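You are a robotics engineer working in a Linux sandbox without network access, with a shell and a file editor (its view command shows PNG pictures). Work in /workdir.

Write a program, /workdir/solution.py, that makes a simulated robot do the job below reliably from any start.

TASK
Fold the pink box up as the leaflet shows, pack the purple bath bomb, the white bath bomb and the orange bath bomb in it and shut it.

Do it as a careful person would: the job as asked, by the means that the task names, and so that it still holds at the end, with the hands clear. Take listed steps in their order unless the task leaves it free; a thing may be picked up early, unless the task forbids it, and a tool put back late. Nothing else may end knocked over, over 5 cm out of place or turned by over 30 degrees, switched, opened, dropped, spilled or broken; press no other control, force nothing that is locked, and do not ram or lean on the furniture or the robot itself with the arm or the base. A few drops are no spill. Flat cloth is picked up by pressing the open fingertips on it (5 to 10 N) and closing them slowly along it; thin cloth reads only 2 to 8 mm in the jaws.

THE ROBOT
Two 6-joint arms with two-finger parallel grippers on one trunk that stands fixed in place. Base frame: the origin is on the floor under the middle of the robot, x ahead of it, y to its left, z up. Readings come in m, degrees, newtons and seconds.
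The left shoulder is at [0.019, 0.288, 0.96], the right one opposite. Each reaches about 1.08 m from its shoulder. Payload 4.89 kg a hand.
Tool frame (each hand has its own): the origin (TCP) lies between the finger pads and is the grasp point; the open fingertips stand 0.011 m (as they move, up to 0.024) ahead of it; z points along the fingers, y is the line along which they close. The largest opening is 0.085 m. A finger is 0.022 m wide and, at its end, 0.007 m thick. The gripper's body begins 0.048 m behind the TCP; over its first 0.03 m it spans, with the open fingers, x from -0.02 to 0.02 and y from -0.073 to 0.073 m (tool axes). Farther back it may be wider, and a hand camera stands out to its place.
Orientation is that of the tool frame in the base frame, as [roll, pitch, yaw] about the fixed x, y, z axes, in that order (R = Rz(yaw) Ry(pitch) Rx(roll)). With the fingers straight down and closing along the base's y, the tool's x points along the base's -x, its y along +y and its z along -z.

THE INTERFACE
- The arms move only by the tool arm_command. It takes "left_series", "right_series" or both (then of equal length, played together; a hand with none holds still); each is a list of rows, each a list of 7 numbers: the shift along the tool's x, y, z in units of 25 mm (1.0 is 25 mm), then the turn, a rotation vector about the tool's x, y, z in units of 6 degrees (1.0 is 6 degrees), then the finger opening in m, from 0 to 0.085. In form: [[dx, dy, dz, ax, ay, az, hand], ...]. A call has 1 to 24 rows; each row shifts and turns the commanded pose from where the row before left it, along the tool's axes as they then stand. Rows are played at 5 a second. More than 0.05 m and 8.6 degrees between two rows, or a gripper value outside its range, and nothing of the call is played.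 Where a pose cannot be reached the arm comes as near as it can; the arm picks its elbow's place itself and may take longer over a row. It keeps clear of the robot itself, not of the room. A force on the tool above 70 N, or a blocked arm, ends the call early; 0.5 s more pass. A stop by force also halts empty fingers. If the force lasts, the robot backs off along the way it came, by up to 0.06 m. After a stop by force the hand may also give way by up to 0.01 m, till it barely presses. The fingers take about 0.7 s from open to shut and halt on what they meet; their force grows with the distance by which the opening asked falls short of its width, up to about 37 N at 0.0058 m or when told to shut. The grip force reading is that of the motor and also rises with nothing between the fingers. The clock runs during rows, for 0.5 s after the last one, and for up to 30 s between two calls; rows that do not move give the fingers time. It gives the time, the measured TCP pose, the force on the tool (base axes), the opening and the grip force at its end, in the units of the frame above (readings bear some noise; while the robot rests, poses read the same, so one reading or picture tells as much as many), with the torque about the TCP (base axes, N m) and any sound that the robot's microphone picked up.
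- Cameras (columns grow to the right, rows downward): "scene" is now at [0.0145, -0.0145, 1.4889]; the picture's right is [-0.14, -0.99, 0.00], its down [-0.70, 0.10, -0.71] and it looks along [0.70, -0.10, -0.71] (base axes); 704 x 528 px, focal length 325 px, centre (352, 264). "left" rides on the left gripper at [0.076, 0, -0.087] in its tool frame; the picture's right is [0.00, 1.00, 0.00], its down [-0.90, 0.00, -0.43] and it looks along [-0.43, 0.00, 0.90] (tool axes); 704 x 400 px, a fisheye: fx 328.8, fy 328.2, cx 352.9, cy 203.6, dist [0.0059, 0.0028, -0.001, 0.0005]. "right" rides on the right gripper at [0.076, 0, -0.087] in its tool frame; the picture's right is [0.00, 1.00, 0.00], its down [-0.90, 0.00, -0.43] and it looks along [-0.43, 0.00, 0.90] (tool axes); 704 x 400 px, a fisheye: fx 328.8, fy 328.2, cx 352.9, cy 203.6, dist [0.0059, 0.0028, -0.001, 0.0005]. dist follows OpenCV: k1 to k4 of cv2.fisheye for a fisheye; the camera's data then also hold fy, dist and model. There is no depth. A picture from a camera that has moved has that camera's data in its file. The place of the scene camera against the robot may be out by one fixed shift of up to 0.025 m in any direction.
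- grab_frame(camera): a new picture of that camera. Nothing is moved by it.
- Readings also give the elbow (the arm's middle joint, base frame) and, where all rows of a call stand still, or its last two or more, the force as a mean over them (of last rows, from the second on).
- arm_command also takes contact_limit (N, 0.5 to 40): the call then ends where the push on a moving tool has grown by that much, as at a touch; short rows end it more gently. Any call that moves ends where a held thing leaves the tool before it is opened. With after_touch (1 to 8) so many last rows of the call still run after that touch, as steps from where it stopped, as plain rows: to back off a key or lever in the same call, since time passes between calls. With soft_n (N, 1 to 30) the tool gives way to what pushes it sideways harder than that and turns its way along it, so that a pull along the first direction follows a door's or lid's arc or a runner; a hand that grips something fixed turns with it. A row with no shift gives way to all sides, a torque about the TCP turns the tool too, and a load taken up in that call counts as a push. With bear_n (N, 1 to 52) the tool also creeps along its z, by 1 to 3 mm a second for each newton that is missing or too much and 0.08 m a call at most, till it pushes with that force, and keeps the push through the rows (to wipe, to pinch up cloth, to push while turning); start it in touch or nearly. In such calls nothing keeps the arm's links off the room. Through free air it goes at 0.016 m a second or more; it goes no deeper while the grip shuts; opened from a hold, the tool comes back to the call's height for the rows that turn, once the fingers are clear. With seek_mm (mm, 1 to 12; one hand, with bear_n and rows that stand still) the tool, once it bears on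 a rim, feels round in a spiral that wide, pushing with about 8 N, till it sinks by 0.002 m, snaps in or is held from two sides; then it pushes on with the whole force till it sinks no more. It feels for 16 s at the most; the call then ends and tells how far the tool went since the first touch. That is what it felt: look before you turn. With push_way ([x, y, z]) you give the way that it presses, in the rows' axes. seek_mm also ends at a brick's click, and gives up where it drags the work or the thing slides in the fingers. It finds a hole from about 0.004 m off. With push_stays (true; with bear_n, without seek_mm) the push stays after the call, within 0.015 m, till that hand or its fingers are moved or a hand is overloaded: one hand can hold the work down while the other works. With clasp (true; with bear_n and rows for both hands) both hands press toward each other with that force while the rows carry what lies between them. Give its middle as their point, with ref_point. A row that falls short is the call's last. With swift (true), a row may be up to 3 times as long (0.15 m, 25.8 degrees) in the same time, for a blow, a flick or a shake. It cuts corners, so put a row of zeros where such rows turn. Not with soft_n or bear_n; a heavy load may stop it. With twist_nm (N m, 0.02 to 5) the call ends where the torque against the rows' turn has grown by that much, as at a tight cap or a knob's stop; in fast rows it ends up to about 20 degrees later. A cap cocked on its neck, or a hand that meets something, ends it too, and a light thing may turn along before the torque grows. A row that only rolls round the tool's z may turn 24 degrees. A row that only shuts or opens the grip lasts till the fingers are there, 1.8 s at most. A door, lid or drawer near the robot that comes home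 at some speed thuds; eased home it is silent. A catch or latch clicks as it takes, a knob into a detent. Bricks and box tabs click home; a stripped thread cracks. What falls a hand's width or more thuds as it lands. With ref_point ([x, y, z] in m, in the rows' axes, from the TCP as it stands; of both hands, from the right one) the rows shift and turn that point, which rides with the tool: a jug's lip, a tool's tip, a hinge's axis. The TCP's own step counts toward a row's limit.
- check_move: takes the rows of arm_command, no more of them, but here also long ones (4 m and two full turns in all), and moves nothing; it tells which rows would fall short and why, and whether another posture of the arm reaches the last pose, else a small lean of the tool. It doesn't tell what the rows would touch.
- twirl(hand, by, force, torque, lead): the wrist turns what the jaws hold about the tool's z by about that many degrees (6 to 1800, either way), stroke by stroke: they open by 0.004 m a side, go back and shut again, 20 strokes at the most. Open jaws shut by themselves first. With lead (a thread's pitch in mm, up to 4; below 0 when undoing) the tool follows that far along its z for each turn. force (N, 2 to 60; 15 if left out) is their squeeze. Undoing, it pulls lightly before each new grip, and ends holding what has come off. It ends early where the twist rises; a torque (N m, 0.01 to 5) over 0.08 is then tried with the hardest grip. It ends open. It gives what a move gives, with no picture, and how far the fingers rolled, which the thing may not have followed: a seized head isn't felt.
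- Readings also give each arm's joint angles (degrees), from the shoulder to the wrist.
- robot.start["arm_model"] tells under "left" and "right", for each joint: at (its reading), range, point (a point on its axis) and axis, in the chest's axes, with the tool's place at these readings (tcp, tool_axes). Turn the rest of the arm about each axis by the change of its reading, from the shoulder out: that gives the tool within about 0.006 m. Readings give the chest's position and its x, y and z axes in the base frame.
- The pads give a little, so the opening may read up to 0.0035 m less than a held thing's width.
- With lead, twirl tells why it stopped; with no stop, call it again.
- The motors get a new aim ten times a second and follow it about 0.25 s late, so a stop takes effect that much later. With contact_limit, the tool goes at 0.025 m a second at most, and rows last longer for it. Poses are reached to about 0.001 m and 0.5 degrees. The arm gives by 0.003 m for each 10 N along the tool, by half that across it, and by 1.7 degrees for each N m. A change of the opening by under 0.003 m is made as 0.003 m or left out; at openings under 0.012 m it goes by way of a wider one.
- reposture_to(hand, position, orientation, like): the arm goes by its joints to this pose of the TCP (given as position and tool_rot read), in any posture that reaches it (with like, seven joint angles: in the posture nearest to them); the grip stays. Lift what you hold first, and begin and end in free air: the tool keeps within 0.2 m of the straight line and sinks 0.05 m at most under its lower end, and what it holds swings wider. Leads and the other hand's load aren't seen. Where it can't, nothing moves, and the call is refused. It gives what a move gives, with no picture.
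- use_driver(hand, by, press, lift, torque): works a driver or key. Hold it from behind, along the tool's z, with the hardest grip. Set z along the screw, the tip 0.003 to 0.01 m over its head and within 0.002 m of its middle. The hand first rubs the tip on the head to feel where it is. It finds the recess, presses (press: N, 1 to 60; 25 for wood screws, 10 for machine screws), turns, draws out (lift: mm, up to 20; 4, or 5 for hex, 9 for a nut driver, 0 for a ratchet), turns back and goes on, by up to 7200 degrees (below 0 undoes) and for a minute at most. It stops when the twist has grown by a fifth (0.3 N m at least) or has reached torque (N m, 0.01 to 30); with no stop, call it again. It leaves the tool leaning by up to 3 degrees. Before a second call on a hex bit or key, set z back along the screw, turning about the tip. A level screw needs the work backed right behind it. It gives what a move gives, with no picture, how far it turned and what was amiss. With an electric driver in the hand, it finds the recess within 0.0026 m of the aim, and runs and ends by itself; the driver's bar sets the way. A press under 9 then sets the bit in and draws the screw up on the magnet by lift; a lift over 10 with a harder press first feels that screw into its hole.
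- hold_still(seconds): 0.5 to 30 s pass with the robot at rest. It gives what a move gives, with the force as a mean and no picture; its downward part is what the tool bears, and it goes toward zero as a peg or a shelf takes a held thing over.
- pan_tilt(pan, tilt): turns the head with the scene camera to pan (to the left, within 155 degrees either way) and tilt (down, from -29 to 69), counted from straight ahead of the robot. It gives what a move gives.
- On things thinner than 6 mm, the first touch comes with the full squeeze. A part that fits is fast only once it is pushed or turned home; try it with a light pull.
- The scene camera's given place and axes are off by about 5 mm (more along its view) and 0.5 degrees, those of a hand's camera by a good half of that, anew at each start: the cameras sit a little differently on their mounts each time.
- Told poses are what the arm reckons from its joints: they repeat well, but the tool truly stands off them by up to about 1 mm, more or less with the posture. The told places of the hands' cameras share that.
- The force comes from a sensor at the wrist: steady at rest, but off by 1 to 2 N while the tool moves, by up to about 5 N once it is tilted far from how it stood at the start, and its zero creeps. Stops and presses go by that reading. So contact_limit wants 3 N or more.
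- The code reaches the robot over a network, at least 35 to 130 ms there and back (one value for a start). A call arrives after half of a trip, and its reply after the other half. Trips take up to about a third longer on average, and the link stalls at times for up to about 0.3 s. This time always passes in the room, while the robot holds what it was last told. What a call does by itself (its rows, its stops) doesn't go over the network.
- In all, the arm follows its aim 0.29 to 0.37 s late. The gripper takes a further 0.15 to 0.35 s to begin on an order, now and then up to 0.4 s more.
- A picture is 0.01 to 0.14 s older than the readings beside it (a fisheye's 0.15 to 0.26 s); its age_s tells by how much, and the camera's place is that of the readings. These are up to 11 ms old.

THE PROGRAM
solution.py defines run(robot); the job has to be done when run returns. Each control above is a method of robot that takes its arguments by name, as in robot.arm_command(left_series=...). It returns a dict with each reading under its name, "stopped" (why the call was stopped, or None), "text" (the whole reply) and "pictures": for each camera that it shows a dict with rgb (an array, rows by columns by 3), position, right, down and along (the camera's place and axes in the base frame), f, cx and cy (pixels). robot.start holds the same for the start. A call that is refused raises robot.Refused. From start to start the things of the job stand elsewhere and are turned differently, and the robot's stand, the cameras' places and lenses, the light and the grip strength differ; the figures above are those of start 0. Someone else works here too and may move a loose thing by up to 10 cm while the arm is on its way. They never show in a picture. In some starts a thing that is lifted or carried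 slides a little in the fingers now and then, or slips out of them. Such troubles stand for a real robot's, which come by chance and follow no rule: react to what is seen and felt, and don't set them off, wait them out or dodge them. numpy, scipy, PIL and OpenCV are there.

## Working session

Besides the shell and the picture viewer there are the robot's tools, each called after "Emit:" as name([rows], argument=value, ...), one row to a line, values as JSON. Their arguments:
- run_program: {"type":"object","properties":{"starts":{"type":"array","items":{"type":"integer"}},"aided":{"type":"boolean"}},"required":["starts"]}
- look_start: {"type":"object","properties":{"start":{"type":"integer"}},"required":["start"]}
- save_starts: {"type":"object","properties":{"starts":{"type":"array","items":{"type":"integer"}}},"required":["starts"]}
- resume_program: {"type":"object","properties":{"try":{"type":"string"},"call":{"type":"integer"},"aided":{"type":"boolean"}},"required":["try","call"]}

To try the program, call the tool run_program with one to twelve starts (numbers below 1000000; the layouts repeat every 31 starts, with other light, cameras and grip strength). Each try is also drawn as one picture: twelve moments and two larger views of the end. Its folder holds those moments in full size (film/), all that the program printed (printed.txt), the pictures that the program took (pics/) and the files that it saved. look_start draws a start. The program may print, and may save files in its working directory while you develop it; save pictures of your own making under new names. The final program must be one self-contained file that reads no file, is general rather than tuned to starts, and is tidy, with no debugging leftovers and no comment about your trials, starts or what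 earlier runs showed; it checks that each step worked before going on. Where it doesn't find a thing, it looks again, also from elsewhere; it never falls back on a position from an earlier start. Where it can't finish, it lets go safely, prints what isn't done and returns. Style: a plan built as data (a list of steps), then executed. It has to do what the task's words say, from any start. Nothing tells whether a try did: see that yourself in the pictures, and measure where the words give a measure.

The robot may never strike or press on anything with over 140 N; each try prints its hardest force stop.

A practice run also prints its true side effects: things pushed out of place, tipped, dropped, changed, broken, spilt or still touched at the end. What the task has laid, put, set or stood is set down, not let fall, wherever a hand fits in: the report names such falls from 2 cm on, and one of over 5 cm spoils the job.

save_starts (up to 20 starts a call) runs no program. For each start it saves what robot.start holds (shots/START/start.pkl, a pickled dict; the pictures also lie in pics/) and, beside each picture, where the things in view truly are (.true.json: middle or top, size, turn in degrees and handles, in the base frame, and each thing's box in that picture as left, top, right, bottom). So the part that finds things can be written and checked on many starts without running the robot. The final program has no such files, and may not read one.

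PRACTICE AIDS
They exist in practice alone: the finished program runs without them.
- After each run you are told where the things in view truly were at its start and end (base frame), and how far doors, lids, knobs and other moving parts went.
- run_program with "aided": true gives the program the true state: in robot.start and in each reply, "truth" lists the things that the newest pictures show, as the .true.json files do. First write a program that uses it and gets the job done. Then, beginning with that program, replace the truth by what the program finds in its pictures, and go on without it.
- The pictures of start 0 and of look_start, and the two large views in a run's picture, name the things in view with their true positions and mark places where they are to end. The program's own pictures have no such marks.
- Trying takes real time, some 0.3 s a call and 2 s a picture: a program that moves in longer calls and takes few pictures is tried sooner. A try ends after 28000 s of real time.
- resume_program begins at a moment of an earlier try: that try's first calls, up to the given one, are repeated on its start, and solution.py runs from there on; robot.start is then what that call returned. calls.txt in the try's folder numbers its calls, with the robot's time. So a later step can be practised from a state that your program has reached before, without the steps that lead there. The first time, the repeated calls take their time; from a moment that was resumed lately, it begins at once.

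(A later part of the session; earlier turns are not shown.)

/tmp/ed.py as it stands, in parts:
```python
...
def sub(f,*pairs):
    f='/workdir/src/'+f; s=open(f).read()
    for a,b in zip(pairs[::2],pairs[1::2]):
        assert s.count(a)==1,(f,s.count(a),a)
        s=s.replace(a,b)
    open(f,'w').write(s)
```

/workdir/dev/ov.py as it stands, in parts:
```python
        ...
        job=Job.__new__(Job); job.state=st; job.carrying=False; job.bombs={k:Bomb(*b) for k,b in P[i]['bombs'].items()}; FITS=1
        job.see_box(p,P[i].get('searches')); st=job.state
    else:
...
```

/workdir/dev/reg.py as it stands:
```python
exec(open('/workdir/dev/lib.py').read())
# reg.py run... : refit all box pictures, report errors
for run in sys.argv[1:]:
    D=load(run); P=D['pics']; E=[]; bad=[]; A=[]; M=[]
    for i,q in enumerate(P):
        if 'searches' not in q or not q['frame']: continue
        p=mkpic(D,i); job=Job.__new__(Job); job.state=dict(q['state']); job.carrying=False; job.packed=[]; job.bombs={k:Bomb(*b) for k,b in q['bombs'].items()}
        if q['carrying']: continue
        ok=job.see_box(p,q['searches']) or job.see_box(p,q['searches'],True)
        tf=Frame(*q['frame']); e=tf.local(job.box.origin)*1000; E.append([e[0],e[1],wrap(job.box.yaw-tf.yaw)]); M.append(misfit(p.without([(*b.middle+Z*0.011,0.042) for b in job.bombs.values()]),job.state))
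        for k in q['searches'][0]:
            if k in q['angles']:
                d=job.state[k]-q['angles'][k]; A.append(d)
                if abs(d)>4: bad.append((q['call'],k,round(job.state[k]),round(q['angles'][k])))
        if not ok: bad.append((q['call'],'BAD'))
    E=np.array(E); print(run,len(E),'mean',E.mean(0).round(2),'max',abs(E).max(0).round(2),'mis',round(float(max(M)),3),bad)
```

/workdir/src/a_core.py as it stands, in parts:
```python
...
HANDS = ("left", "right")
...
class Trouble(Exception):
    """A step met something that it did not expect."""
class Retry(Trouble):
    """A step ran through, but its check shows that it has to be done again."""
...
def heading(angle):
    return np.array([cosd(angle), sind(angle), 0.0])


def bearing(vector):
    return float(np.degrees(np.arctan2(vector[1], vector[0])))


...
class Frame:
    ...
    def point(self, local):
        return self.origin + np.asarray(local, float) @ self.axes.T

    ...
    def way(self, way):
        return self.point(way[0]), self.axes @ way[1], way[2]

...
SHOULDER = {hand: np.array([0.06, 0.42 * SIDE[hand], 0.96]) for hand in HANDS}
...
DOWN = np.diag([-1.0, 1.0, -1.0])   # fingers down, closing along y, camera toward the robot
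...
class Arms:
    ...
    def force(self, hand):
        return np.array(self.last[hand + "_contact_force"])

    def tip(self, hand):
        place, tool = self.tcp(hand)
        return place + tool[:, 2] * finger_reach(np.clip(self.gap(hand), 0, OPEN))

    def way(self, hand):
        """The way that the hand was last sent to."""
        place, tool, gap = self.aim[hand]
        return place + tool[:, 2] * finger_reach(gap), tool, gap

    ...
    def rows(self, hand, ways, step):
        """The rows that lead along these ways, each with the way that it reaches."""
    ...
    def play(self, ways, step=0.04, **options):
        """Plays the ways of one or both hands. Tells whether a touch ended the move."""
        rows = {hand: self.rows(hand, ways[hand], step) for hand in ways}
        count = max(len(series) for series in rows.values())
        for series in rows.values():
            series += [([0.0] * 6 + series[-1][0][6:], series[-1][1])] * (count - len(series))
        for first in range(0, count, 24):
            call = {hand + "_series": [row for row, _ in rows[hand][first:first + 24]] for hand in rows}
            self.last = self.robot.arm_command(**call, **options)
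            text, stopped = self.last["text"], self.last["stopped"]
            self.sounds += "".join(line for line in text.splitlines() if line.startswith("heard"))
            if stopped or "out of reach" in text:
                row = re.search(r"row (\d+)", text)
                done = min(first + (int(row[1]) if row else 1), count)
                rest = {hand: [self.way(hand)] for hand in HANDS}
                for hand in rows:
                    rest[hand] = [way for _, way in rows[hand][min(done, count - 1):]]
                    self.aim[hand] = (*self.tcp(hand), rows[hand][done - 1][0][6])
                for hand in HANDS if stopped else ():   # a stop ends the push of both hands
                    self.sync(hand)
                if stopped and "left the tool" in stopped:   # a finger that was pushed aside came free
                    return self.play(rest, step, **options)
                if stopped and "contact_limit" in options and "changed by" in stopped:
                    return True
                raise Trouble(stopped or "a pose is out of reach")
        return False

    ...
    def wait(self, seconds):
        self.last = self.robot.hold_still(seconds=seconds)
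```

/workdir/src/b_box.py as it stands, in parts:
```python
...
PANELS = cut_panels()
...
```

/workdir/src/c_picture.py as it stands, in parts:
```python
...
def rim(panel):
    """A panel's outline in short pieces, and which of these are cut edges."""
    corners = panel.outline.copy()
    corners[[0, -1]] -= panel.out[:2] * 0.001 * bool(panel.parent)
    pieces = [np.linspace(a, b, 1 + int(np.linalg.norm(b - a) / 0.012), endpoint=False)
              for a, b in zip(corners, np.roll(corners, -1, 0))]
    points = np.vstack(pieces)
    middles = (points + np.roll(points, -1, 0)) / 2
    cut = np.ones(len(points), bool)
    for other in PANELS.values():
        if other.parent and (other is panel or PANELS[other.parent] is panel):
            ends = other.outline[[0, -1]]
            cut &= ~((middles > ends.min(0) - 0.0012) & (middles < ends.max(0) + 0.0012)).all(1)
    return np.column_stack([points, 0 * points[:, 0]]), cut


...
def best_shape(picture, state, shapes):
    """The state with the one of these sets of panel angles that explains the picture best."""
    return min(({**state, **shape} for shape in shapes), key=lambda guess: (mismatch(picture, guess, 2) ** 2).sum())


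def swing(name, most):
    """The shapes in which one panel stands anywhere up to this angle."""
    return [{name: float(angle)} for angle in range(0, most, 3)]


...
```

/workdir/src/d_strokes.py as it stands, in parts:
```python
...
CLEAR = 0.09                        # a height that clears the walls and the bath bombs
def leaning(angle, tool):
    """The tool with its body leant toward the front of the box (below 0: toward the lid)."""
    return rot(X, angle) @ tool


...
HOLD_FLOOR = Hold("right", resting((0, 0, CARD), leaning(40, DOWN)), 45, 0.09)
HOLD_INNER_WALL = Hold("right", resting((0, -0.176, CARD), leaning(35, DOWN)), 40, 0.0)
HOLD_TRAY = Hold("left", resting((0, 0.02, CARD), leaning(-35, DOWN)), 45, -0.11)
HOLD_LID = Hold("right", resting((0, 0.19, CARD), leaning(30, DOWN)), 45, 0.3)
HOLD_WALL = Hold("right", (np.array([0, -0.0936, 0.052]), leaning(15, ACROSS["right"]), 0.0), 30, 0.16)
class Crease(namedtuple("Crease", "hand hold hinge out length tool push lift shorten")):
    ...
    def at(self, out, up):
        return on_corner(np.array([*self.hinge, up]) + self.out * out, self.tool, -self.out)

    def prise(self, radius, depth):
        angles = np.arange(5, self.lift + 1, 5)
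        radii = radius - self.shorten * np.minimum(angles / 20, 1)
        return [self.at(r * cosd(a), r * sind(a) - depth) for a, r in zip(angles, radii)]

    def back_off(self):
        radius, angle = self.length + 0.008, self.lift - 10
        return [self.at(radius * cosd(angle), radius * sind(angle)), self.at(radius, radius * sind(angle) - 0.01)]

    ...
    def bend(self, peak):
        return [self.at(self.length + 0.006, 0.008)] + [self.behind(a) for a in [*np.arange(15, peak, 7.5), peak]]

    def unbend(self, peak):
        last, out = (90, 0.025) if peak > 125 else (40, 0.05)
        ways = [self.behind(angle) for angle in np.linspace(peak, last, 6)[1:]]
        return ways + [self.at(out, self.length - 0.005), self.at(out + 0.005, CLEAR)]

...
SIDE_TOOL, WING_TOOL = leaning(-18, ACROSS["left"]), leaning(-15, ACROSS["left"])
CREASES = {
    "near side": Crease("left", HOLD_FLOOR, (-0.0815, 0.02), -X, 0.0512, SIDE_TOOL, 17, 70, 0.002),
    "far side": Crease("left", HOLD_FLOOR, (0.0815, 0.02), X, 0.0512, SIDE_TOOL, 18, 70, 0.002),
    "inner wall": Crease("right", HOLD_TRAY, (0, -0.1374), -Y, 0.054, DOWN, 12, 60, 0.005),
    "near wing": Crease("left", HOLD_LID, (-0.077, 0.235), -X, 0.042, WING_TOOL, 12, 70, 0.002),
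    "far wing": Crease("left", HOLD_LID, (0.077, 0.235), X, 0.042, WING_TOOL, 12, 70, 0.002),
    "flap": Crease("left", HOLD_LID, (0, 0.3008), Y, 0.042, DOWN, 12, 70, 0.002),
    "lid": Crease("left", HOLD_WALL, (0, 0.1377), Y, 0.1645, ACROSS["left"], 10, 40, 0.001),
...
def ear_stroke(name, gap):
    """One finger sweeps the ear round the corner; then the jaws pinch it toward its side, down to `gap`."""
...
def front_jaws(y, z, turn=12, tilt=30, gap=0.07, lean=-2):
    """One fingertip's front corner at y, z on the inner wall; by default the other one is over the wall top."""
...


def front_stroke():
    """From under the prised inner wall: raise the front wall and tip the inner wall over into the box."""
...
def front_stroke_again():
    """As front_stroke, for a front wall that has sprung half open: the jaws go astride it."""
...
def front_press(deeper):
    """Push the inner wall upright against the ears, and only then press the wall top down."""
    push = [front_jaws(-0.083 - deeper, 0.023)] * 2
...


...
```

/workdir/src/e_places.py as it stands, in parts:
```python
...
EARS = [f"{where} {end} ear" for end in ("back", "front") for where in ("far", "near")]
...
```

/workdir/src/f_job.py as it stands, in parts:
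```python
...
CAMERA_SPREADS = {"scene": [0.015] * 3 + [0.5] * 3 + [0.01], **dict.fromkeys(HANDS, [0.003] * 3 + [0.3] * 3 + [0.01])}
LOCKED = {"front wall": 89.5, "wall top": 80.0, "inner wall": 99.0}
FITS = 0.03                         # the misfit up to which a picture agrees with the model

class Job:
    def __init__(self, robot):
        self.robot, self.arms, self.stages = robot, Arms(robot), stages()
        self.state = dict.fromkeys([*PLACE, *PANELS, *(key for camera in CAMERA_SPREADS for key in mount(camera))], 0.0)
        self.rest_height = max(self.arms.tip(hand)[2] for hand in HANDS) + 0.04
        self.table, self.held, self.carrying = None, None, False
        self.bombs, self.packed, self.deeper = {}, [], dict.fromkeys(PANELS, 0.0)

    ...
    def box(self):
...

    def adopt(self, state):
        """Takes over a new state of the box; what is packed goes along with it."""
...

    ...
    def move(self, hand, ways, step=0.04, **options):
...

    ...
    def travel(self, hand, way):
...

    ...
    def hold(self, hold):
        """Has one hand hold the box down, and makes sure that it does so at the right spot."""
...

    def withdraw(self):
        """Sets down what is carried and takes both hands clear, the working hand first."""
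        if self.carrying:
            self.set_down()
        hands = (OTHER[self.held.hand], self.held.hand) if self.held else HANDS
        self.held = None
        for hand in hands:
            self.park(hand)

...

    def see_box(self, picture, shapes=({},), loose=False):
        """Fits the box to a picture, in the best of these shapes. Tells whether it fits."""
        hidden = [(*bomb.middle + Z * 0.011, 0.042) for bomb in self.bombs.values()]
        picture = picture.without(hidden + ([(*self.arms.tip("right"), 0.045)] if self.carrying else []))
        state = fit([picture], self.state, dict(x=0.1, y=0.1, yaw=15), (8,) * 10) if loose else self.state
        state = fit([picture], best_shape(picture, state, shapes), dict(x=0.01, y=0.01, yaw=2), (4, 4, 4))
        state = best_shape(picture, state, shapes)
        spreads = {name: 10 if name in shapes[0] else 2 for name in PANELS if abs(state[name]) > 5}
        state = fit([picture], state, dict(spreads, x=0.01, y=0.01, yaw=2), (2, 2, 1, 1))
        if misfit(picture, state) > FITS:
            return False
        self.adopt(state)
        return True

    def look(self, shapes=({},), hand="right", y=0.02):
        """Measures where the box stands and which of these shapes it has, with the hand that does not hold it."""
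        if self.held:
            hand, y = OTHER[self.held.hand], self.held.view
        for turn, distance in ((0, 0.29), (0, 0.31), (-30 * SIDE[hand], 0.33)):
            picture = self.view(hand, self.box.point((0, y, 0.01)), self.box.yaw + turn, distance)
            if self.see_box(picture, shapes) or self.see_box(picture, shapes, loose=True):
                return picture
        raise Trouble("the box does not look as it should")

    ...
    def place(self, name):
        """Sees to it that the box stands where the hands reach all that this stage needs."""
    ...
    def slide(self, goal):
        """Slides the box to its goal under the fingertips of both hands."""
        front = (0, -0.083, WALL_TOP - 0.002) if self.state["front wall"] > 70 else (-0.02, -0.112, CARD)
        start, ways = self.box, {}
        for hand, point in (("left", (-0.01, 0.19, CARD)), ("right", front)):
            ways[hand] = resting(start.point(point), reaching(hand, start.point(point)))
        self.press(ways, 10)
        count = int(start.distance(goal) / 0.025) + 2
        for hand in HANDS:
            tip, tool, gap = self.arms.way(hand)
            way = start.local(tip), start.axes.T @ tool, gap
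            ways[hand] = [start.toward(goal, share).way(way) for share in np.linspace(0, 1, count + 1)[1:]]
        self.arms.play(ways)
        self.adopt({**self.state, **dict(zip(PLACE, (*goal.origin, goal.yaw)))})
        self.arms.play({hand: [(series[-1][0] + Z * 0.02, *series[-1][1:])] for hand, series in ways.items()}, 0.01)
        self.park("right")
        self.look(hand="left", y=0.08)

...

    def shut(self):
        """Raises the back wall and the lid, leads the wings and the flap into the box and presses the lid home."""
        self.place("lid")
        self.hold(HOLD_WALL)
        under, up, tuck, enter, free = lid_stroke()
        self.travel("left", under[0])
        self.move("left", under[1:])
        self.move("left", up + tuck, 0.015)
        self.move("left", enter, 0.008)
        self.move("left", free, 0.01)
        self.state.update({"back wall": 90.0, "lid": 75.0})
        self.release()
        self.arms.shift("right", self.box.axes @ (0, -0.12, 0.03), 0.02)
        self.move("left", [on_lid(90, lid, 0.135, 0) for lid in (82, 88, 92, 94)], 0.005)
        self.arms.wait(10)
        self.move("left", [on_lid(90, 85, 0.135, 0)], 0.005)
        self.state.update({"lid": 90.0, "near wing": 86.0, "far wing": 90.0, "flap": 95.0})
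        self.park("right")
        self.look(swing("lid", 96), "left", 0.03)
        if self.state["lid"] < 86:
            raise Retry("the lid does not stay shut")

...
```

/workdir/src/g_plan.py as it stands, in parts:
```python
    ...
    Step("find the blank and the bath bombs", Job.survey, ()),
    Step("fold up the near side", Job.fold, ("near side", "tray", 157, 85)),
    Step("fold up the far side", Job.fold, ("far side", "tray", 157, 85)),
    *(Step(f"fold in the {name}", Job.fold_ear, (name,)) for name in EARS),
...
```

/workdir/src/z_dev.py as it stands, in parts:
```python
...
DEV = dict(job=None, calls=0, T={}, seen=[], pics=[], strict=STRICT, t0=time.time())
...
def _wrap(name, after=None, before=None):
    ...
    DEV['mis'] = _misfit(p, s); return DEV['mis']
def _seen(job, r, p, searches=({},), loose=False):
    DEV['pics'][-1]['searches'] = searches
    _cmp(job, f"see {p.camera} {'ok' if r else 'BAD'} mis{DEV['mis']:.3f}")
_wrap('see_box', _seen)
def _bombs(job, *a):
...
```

View /workdir/v/o.png

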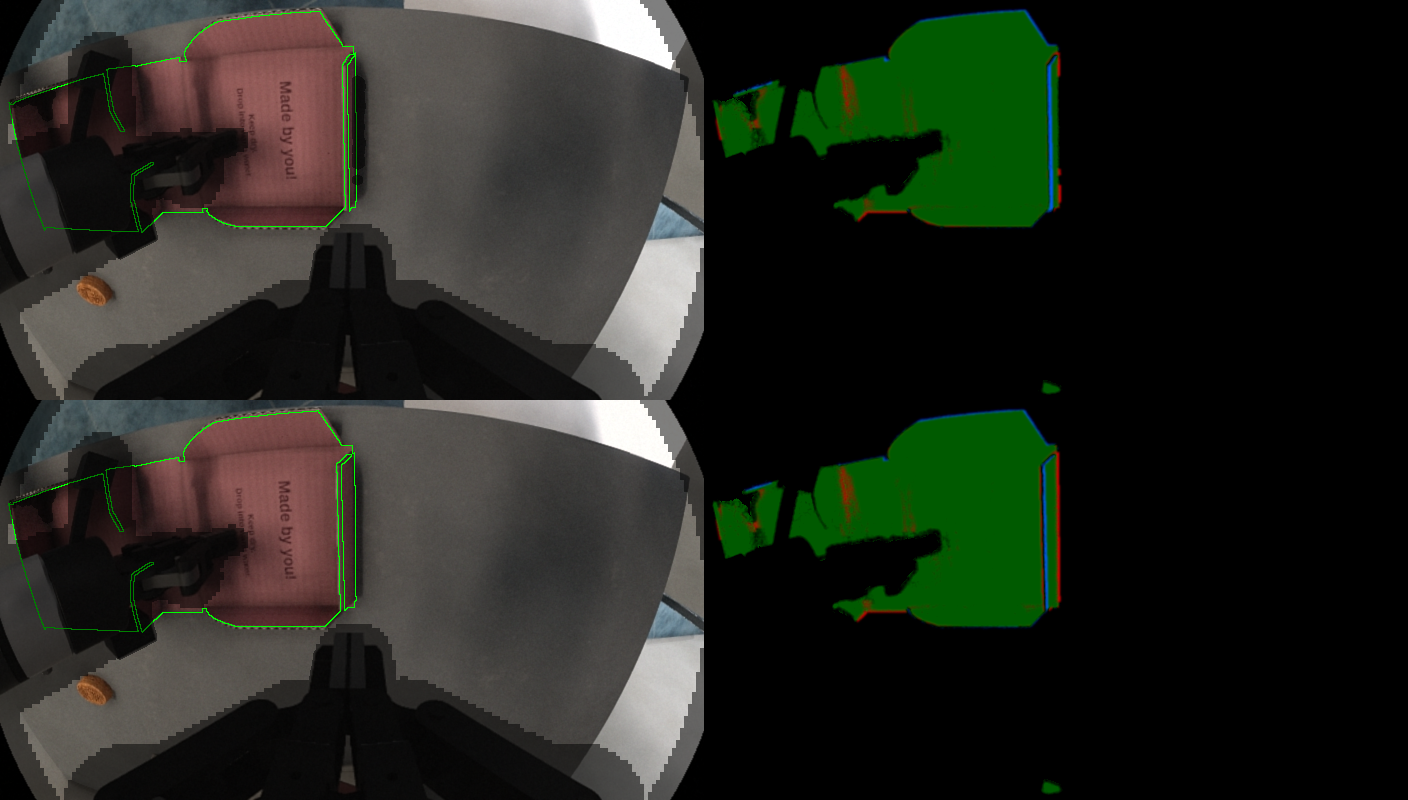

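```bash
cd /workdir; ./lg 053_start0 107 108 | cut -c1-170; ./lg 053_start0 161 215 | grep -E "prise<|!!" | cut -c1-120; ./lg 053_start0 61 70 | grep -E "prise<|!!" | cut -c1-120; ./lg 053_start3 217 232 | grep -E "see|slide|bombs" | cut -c1-110; grep -h "heard" runs/053*/log.txt | cut -c1-150
```

```text
#### /workdir/runs/053_start0
  107 275s fold_ear<action l[71.0 -71.0 19.8] F[-0.2 -1.2 -0.3] g32 r[3.1 -175.3 4.2] F[-4.0 -0.9 5.4] g0 box[-1.8 1.4]0.6 fs:92 ffe:136 stopped in row 24 (left hand): th
  108 276s fold_ear<action l[70.2 -67.0 21.6] F[0.6 0.0 -0.3] g33 r[3.2 -175.1 4.4] F[-2.1 0.5 4.2] g0 box[-2.8 1.6]1.3 ffe:138 TOUCH3r
!! Trouble the far front ear is stuck
  172 446s prise<fold l[-131.6 224.4 7.9] F[-0.5 0.4 0.5] g0
  173 448s prise<fold l[-131.7 224.3 2.6] F[-0.1 -0.6 1.7] g0
  174 449s prise<fold l[-131.7 224.3 2.5] F[-2.3 0.7 7.2] g0
  175 450s prise<fold l[-124.5 224.2 2.6] F[-11.8 -0.1 10.3] g0
  176 454s prise<fold l[-95.6 223.8 33.2] F[-0.3 0.3 0.6] g0 nw:5
!! Retry the near wing slipped off the finger
  180 464s prise<fold l[-132.1 223.8 7.2] F[-0.5 -0.4 0.7] g0
  181 465s prise<fold l[-131.3 224.0 2.6] F[-0.7 0.1 1.9] g0
  182 466s prise<fold l[-131.3 224.0 2.6] F[-0.7 0.4 6.8] g0
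  183 467s prise<fold l[-124.3 224.4 2.9] F[-12.5 1.0 9.9] g0
  184 471s prise<fold l[-97.8 224.3 38.0] F[-11.2 1.4 14.1] g0 nw:67
  191 488s prise<fold l[131.7 223.7 6.8] F[-0.5 0.2 0.4] g0
  192 489s prise<fold l[132.2 224.1 3.2] F[-0.9 -0.1 1.9] g0
  193 490s prise<fold l[132.1 224.1 3.2] F[-0.3 -0.2 6.6] g0
  194 492s prise<fold l[125.4 224.4 3.2] F[9.4 -0.5 6.0] g0
  195 493s prise<fold l[125.0 224.3 3.0] F[13.4 -1.0 5.8] g0
  196 496s prise<fold l[95.6 224.1 30.2] F[-0.6 -0.2 0.4] g0 fw:5
!! Retry the far wing slipped off the finger
  200 506s prise<fold l[132.1 224.2 7.1] F[-0.5 0.4 0.8] g0
  201 507s prise<fold l[132.2 223.8 2.9] F[0.5 0.4 3.4] g0
  202 509s prise<fold l[125.9 224.4 3.1] F[12.4 0.2 2.8] g0
  203 512s prise<fold l[100.0 224.5 38.5] F[7.8 -0.9 10.2] g0 fw:67
  211 540s prise<fold l[0.6 355.8 3.3] F[-0.5 0.6 0.0] g0
  212 542s prise<fold l[0.7 356.4 -0.0] F[-0.8 1.2 2.5] g0
  213 543s prise<fold l[0.6 348.3 -0.0] F[-0.4 8.7 2.8] g0
  214 544s prise<fold l[0.6 348.0 -0.0] F[-0.0 12.0 2.6] g0
  215 548s prise<fold l[0.9 323.9 36.7] F[-5.0 12.4 15.1] g0 flap:62
  63 146s prise<fold l[145.4 9.5 7.8] F[-0.3 0.7 1.4] g0
  64 147s prise<fold l[146.2 9.4 3.7] F[-1.2 0.5 3.8] g0
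  65 149s prise<fold l[137.7 10.3 3.8] F[14.2 -0.7 2.3] g0
  66 150s prise<fold l[136.8 11.0 3.9] F[16.5 -0.9 1.9] g0
  67 154s prise<fold l[102.4 9.4 38.7] F[-0.4 -0.1 0.6] g0 fs:8
!! Retry the far side slipped off the finger
 * slide to [0.691  0.1436 0.7393] 1.0436096431476471e-14
  220 562s press<slide l[-10.3 189.4 13.0] F[0.3 0.6 -0.3] g0 r[0.2 -82.6 64.9] F[0.2 -0.0 1.7] g0
  221 563s press<slide l[-10.3 189.5 7.3] F[-1.0 1.5 9.1] g0 r[0.3 -82.3 57.9] F[-0.4 0.0 5.6] g0
  222 564s press<slide l[-10.3 189.5 7.3] F[-0.7 1.7 9.6] g0 r[0.3 -82.3 57.5] F[-1.1 -0.7 10.3] g0
  223 565s slide<place l[14.8 189.2 7.4] F[-4.1 1.1 9.0] g0 r[16.8 -82.4 57.5] F[-3.5 -1.6 10.2] g0 box[18.1 0
  224 566s slide<place l[-10.0 189.8 23.0] F[0.0 0.9 0.1] g0 r[0.1 -81.9 72.8] F[-0.1 -0.7 0.1] g0
 * see left ok mis0.000 @(0.690,0.144,0.7393,0.5) err[-0.1 -0.5 -0.7]-0.11 ns:90 fs:90 nw:45 fw:88/90 flap:98 
 * bombs p[40 -5]e[6 -4] w[-63 -267]e[-3 -4] o[178 -286]e[-4 1]
  157 409s lock_front<action r[30.7 -75.9 34.1] F[-3.5 16.8 33.4] g73 FW:90 wt:82 iw:98 heard: click, click
  126 345s lock_front<action r[32.8 -75.8 35.3] F[-1.3 19.5 34.8] g76 nfe:90 FW:90 wt:82 iw:98 heard: click, click
  154 398s lock_front<action r[31.1 -76.4 33.8] F[-4.9 16.3 34.5] g75 ffe:90 FW:90 wt:83 iw:97 heard: click, click
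  136 364s lock_front<action l[1.4 16.9 4.0] F[0.9 -9.3 39.5] g0 r[30.7 -79.9 32.5] F[-2.1 16.5 35.6] g75 box[0.7 -5.0]0.0 FW:90 wt:84 iw:96 heard: cl
```

```bash
cd /workdir; python3 - <<'E'
exec(open('/workdir/dev/ed.py').read())
sub('c_picture.py', '''"""A panel's outline in short pieces, and which of these are cut edges."""''', '''"""A panel's outline in short pieces, and which of these are cut across the flutes and so look grey."""''',
'''    cut = np.ones(len(points), bool)
''', '''    cut = np.abs(middles - points) @ (-1, 1) > 0
''')
sub('a_core.py', '''                rest = {hand: [self.way(hand)] for hand in HANDS}
                for hand in rows:
                    rest[hand] = [way for _, way in rows[hand][min(done, count - 1):]]
''', '''                rest = {hand: [way for _, way in rows[hand][min(done, count - 1):]] for hand in rows}
                holds = {hand: [self.way(hand)] for hand in HANDS if hand not in rows}
                for hand in rows:
''', '''                    return self.play(rest, step, **options)
''', '''                    if holds:
                        self.play(holds, 0.01)
                    return self.play(rest, step, **options)
''')
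sub('d_strokes.py', 'leaning(30, DOWN)), 45, 0.3)', 'leaning(30, DOWN)), 45, 0.22)',
'SIDE_TOOL, 17, 70, 0.002', 'SIDE_TOOL, 16, 70, 0.003', 'SIDE_TOOL, 18, 70, 0.002', 'SIDE_TOOL, 17, 70, 0.005',
'-X, 0.042, WING_TOOL, 12, 70, 0.002', '-X, 0.042, WING_TOOL, 13, 70, 0.004', ' X, 0.042, WING_TOOL, 12, 70, 0.002', ' X, 0.042, WING_TOOL, 14, 70, 0.005',
'DOWN, 12, 70, 0.002', 'DOWN, 12, 70, 0.003')
sub('g_plan.py', '("near side", "tray", 157, 85)', '("near side", "tray", 157, 81)', '("far side", "tray", 157, 85)', '("far side", "tray", 157, 81)')
s=open('/workdir/src/f_job.py').read()
a=s.index('    def prise(self'); b=s.index('    def shut(self')
s=s[:a]+'''    def meet_edge(self, crease):
        """Pushes a fingertip on the free edge of a flat panel. Gives the radius and the depth that it is sent to."""
        hand, beside, out = crease.hand, crease.length + 0.006, self.box.axes @ crease.out
        self.travel(hand, crease.at(beside, CLEAR))
        self.move(hand, [crease.at(beside, 0.02), crease.at(beside, 0.004)])
        idle, depth = self.arms.force(hand), 0.0012
        rise = 0.00012 * crease.push * max(out @ heading(bearing(self.arms.tip(hand) - SHOULDER[hand])), 0)
        for _ in range(4):
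            radius = crease.length - 0.0004 * crease.push
            self.move(hand, [crease.at(beside, -depth)], 0.003)
            self.move(hand, [crease.at(crease.length, -depth), crease.at(radius, -depth - rise)], 0.003)
            felt = (self.arms.force(hand) - idle) @ out
            if felt < 0.45 * crease.push:   # it has slid over the card
                depth += 0.0015
            elif (self.arms.tip(hand) - self.box.point(crease.at(crease.length, 0)[0])) @ out > 0.0005:
                depth -= 0.0012             # it has met the edge of the table
            else:
                break
            self.move(hand, [crease.at(beside, 0.002)], 0.006)
        else:
            raise Retry("the finger does not find the edge of the card")
        for _ in range(2):
            if felt < crease.push - 2:
                radius -= (crease.push - felt) * 0.00055
                self.move(hand, [crease.at(radius, -depth - rise)], 0.003)
                felt = (self.arms.force(hand) - idle) @ out
        return radius, depth + rise

    def prise(self, crease):
        """Carries the free edge of a flat panel up by friction and backs off. Tells whether it came."""
        self.move(crease.hand, crease.prise(*self.meet_edge(crease)))
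        loaded = self.arms.force(crease.hand)
        self.move(crease.hand, crease.back_off()[:1], 0.02)
        self.follow_holder()
        return np.linalg.norm(loaded - self.arms.force(crease.hand)) > 4

    def fold(self, name, stage_name, peak, least):
        """Bends a panel over to `peak`, from where it has to spring back no farther than to `least`."""
        crease, peak = CREASES[name], min(peak + self.deeper[name], 175)
        self.place(stage_name)
        self.hold(crease.hold)
        self.shapes = swing(name, 125)
        if self.state[name] > 20:
            self.travel(crease.hand, crease.at(crease.length + 0.008, CLEAR))
        elif self.prise(crease):
            self.move(crease.hand, crease.back_off()[1:], 0.02)
        else:
            self.look()
            raise Retry(f"the {name} slipped off the finger")
        self.move(crease.hand, crease.bend(peak))
        if peak > 125:
            self.arms.wait(10)
        self.move(crease.hand, crease.unbend(peak), 0.02)
        self.state[name] = least + 4.0
        self.state.update({ear: -14.0 for ear in EARS if PANELS[ear].parent == name})
        self.look()
        if self.state[name] < least:
            self.deeper[name] += (least + 1 - self.state[name]) / 0.6 if self.state[name] > 20 else 0
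            raise Retry(f"the {name} stands at only {self.state[name]:.0f} degrees")

    def fold_ear(self, name):
        self.place("tray")
        self.hold(HOLD_FLOOR if "back" in name else HOLD_INNER_WALL)
        self.shapes = [{name: -14.0}, *swing(name, 110)]
        hover, sweep, squeeze, leave = ear_stroke(name, 0.02 - self.deeper[name])
        self.travel("left", hover[0])
        self.move("left", sweep[:1])
        if self.move("left", sweep[1:8], 0.005, contact_limit=14):
            raise Trouble(f"the {name} is stuck")
        self.move("left", sweep[8:], 0.008)
        self.move("left", squeeze + leave, 0.015)
        self.state[name] = 85.0
        self.look()
        if self.state[name] < 76:
            self.deeper[name] = min(self.deeper[name] + 0.003 * (self.state[name] > 50), 0.009)
            raise Retry(f"the {name} stands at only {self.state[name]:.0f} degrees")

    def prise_open(self, name, stage_name, rest):
        """Leaves a panel standing off the table at about `rest`, so that a finger fits under it."""
        self.place(stage_name)
        self.hold(CREASES[name].hold)
        self.shapes = swing(name, 60)
        if self.state[name] < 0.6 * rest and self.prise(CREASES[name]):
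            self.state[name], self.shapes = rest, [{}]
        self.look()
        if self.state[name] < 0.6 * rest:
            raise Retry(f"the {name} did not come up")

    def lock_front(self):
        """Raises the front wall and rolls the inner wall over the ears till its tabs click into the floor."""
        self.place("tray")
        self.hold(HOLD_TRAY)
        if self.state["front wall"] < 84:
            under, over = front_stroke_again() if self.state["front wall"] > 20 else front_stroke()
            self.shapes = [LOCKED, *SPRUNG, {name: self.state[name] for name in LOCKED}]
            self.travel("right", under[0])
            self.move("right", under[1:], 0.012)
            self.move("right", over, 0.008)
            self.move("right", [front_jaws(-0.07, 0.028), front_jaws(-0.079, 0.026)], 0.003)
            self.arms.sounds = ""
            for deeper in (0.0, 0.003, 0.006):
                if self.arms.sounds.count("click") < 2:
                    self.move("right", front_press(deeper), 0.003)
            self.move("right", [front_jaws(-0.072, 0.028), front_jaws(-0.05, 0.04)], 0.008)
            self.state.update(LOCKED, **{name: 89.0 for name in PANELS if "side" in name or "front ear" in name})
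            self.look()
        if self.state["front wall"] < 84:
            raise Retry("the front wall did not lock")

'''+s[b:]
open('/workdir/src/f_job.py','w').write(s)
sub('f_job.py', '''LOCKED = {"front wall": 89.5, "wall top": 80.0, "inner wall": 99.0}
''', '''LOCKED = {"front wall": 89.5, "wall top": 82.0, "inner wall": 97.0}
SPRUNG = [{"front wall": float(angle), "wall top": 30.0, "inner wall": 72.0} for angle in range(40, 80, 5)]
''', '''        self.table, self.held, self.carrying = None, None, False
''', '''        self.shapes = [{}]   # the sets of panel angles between which the next look has to decide
        self.table, self.held, self.anchor, self.carrying = None, None, None, False
''', '''    def withdraw(self):
''', '''    def follow_holder(self):
        """Moves the box's place along with the fingers that hold it."""
        old, self.anchor = self.anchor, self.arms.tip(self.held.hand)
        self.adopt({**self.state, **dict(zip("xy", self.box.origin + self.anchor - old))})

    def withdraw(self):
''', '''    def see_box(self, picture, shapes=({},), loose=False):
        """Fits the box to a picture, in the best of these shapes. Tells whether it fits."""
''', '''    def see_box(self, picture, loose=False):
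        """Fits the box to a picture, in the best of the shapes that it may have. Tells whether it fits."""
''', '''best_shape(picture, state, shapes), dict''', '''best_shape(picture, state, self.shapes), dict''',
'''        state = best_shape(picture, state, shapes)
        spreads = {name: 10 if name in shapes[0] else''', '''        state = best_shape(picture, state, self.shapes)
        spreads = {name: 10 if name in self.shapes[0] else''',
'''        self.adopt(state)
        return True

    def look(self, shapes=({},), hand="right", y=0.02):
        """Measures where the box stands and which of these shapes it has, with the hand that does not hold it."""
''', '''        self.adopt(state)
        self.shapes, self.anchor = [{}], self.held and self.arms.tip(self.held.hand)
        return True

    def look(self, hand="right", y=0.02):
        """Measures where the box stands and what shape it has, with the hand that does not hold it."""
''', '''            if self.see_box(picture, shapes) or self.see_box(picture, shapes, loose=True):''', '''            if self.see_box(picture) or self.see_box(picture, loose=True):''',
'''        self.look(hand="left", y=0.08)''', '''        self.look("left", 0.08)''',
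'''        self.look(swing("lid", 96), "left", 0.03)''', '''        self.shapes = swing("lid", 96)
        self.look("left", 0.03)''')
sub('z_dev.py', '''def _seen(job, r, p, searches=({},), loose=False):
    DEV['pics'][-1]['searches'] = searches
''', '''def _seen(job, r, p, loose=False):
''', '''_wrap('see_box', _seen)''', '''_wrap('see_box', _seen, lambda job, *a, **k: DEV['pics'][-1].update(searches=job.shapes))''')
for f,o,n in (('dev/reg.py',"ok=job.see_box(p,q['searches']) or job.see_box(p,q['searches'],True)","job.shapes=q['searches']; job.held=None; ok=job.see_box(p) or job.see_box(p,True)"),('dev/ov.py',"job.see_box(p,P[i].get('searches'))","job.shapes=P[i].get('searches'); job.held=None; job.packed=[]; job.see_box(p)")):
    t=open('/workdir/'+f).read(); assert o in t; open('/workdir/'+f,'w').write(t.replace(o,n))
E
./build; (python3 dev/reg.py 050_start0 050_start1 050_start2 053_start0 > /tmp/n1.txt &  python3 dev/reg.py 053_start9 053_start3 053_start1 > /tmp/n2.txt; wait); cat /tmp/n1.txt /tmp/n2.txt | sed "s/([0-9]*, 'wall top', [0-9]*, [0-9]*),* *//g"
```

```text
1788 lines 92946 bytes
050_start0 17 mean [-0.38 -0.87  0.1 ] max [2.93 1.28 1.63] mis 0.02 [(134, 'inner wall', 19, 23), (148, 'inner wall', 19, 25), (162, 'inner wall', 22, 26)]
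050_start1 15 mean [ 0.66 -0.24 -0.06] max [1.06 1.21 0.3 ] mis 0.002 [(130, 'inner wall', 21, 26), (144, 'inner wall', 22, 27)]
050_start2 18 mean [-0.17 -0.48 -0.28] max [2.79 2.13 0.62] mis 0.005 []
053_start0 27 mean [-0.78 -0.37  0.05] max [1.65 2.58 0.73] mis 0.01 [(69, 'far side', 3, 8), (178, 'near wing', 0, 5), (221, 'flap', 89, 99)]
053_start9 21 mean [-0.7  -0.17 -0.18] max [1.54 0.81 0.32] mis 0.008 [(186, 'flap', 89, 99), (193, 'flap', 89, 104), (200, 'flap', 89, 104), (207, 'flap', 89, 104), (214, 'flap', 89, 104)]
053_start3 26 mean [-0.02 -0.36 -0.09] max [1.1  1.6  0.28] mis 0.012 [(202, 'flap', 89, 99)]
053_start1 22 mean [0.78 0.28 0.1 ] max [1.53 1.73 0.29] mis 0.005 [(175, 'flap', 88, 99)]
```

```bash
cd /workdir; ls; wc -l src/*; cat build; cat sm; cat lg
```

```text
build
dev
lg
lg2
mk
pics
runs
shots
sm
solution.py
src
start0
v
  220 src/a_core.py
   54 src/b_box.py
  404 src/c_picture.py
  186 src/d_strokes.py
  203 src/e_places.py
  530 src/f_job.py
   51 src/g_plan.py
  136 src/z_dev.py
 1784 total
#!/usr/bin/env python3
# ./build [final] [strict] [stop=N] [resume=RUN:CALL] [extra=file]
import sys,glob,pickle,zlib,base64
opt=dict((a.split('=')+[True])[:2] for a in sys.argv[1:])
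code=''.join(open(f).read() for f in sorted(glob.glob('/workdir/src/[a-y]_*.py')))
if 'final' not in opt:
    res=None
    if 'resume' in opt:
        r,c=opt['resume'].split(':'); d=pickle.load(open(glob.glob(f'/workdir/runs/{r}*')[0]+'/dev.pkl','rb'))['saves'][int(c)]
        res=base64.b85encode(zlib.compress(pickle.dumps(d))).decode()
    code+=f"\nSTRICT={'strict' in opt}\nSTOP={opt.get('stop')}\nRESUME={res!r}\n"
    if 'extra' in opt: code+=open(opt['extra']).read()
    code+=open('/workdir/src/z_dev.py').read()
open('/workdir/solution.py','w').write(code); compile(code,'solution.py','exec'); print(len(code.splitlines()),'lines',len(code),'bytes')
#!/usr/bin/env python3
# ./sm FIRST [LAST]: troubles of runs
import sys,glob,re
a=int(sys.argv[1]); b=int(sys.argv[2]) if len(sys.argv)>2 else 999
for d in sorted(glob.glob('/workdir/runs/*')):
    n=int(d.split('/')[-1][:3])
    if a<=n<=b:
        print('####',d.split('/')[-1], open(d+'/printed.txt').read().strip()[:110] if glob.glob(d+'/printed.txt') else '')
        if not glob.glob(d+'/log.txt'): continue
        step=''; t=''
        for l in open(d+'/log.txt'):
            l=l.rstrip()
            m=re.match(r'  \d+ (\d+s)',l)
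            if m: t=m[1]
            if l.startswith('== end'): print('  ',t,l[:160])
            elif l.startswith('=='): step=re.sub(r', real.*','',l[3:])
            elif l.startswith('!!') or 'BAD' in l or 'slide to' in l or 'Error' in l: print('  ',step[:2],step[step.rfind('('):]+')',l[:150])
#!/usr/bin/env python3
# ./lg [run prefix] [first call] [last call] : log of a run, shortened
import sys,glob,re
a=sys.argv[1:]
ds=sorted(glob.glob('/workdir/runs/'+(a[0] if a else '')+'*')); ds=ds if a else ds[-1:]
lo=int(a[1]) if len(a)>1 else 0; hi=int(a[2]) if len(a)>2 else 9999
for d in ds:
    print('####',d); n=0
    for l in open(d+'/log.txt'):
        m=re.match(r'  (\d+) ',l) or re.match(r'== .*\(call (\d+)',l)
        if m: n=int(m[1])
        if lo<=n<=hi: print(re.sub(r" *stops so far.*? N|; the commanded pose is now the measured one","",re.sub(r'stopped in row (\d*) \((.)[a-z]* hand\): the force on the tool changed.*',r'TOUCH\1\2',l.rstrip())))
```

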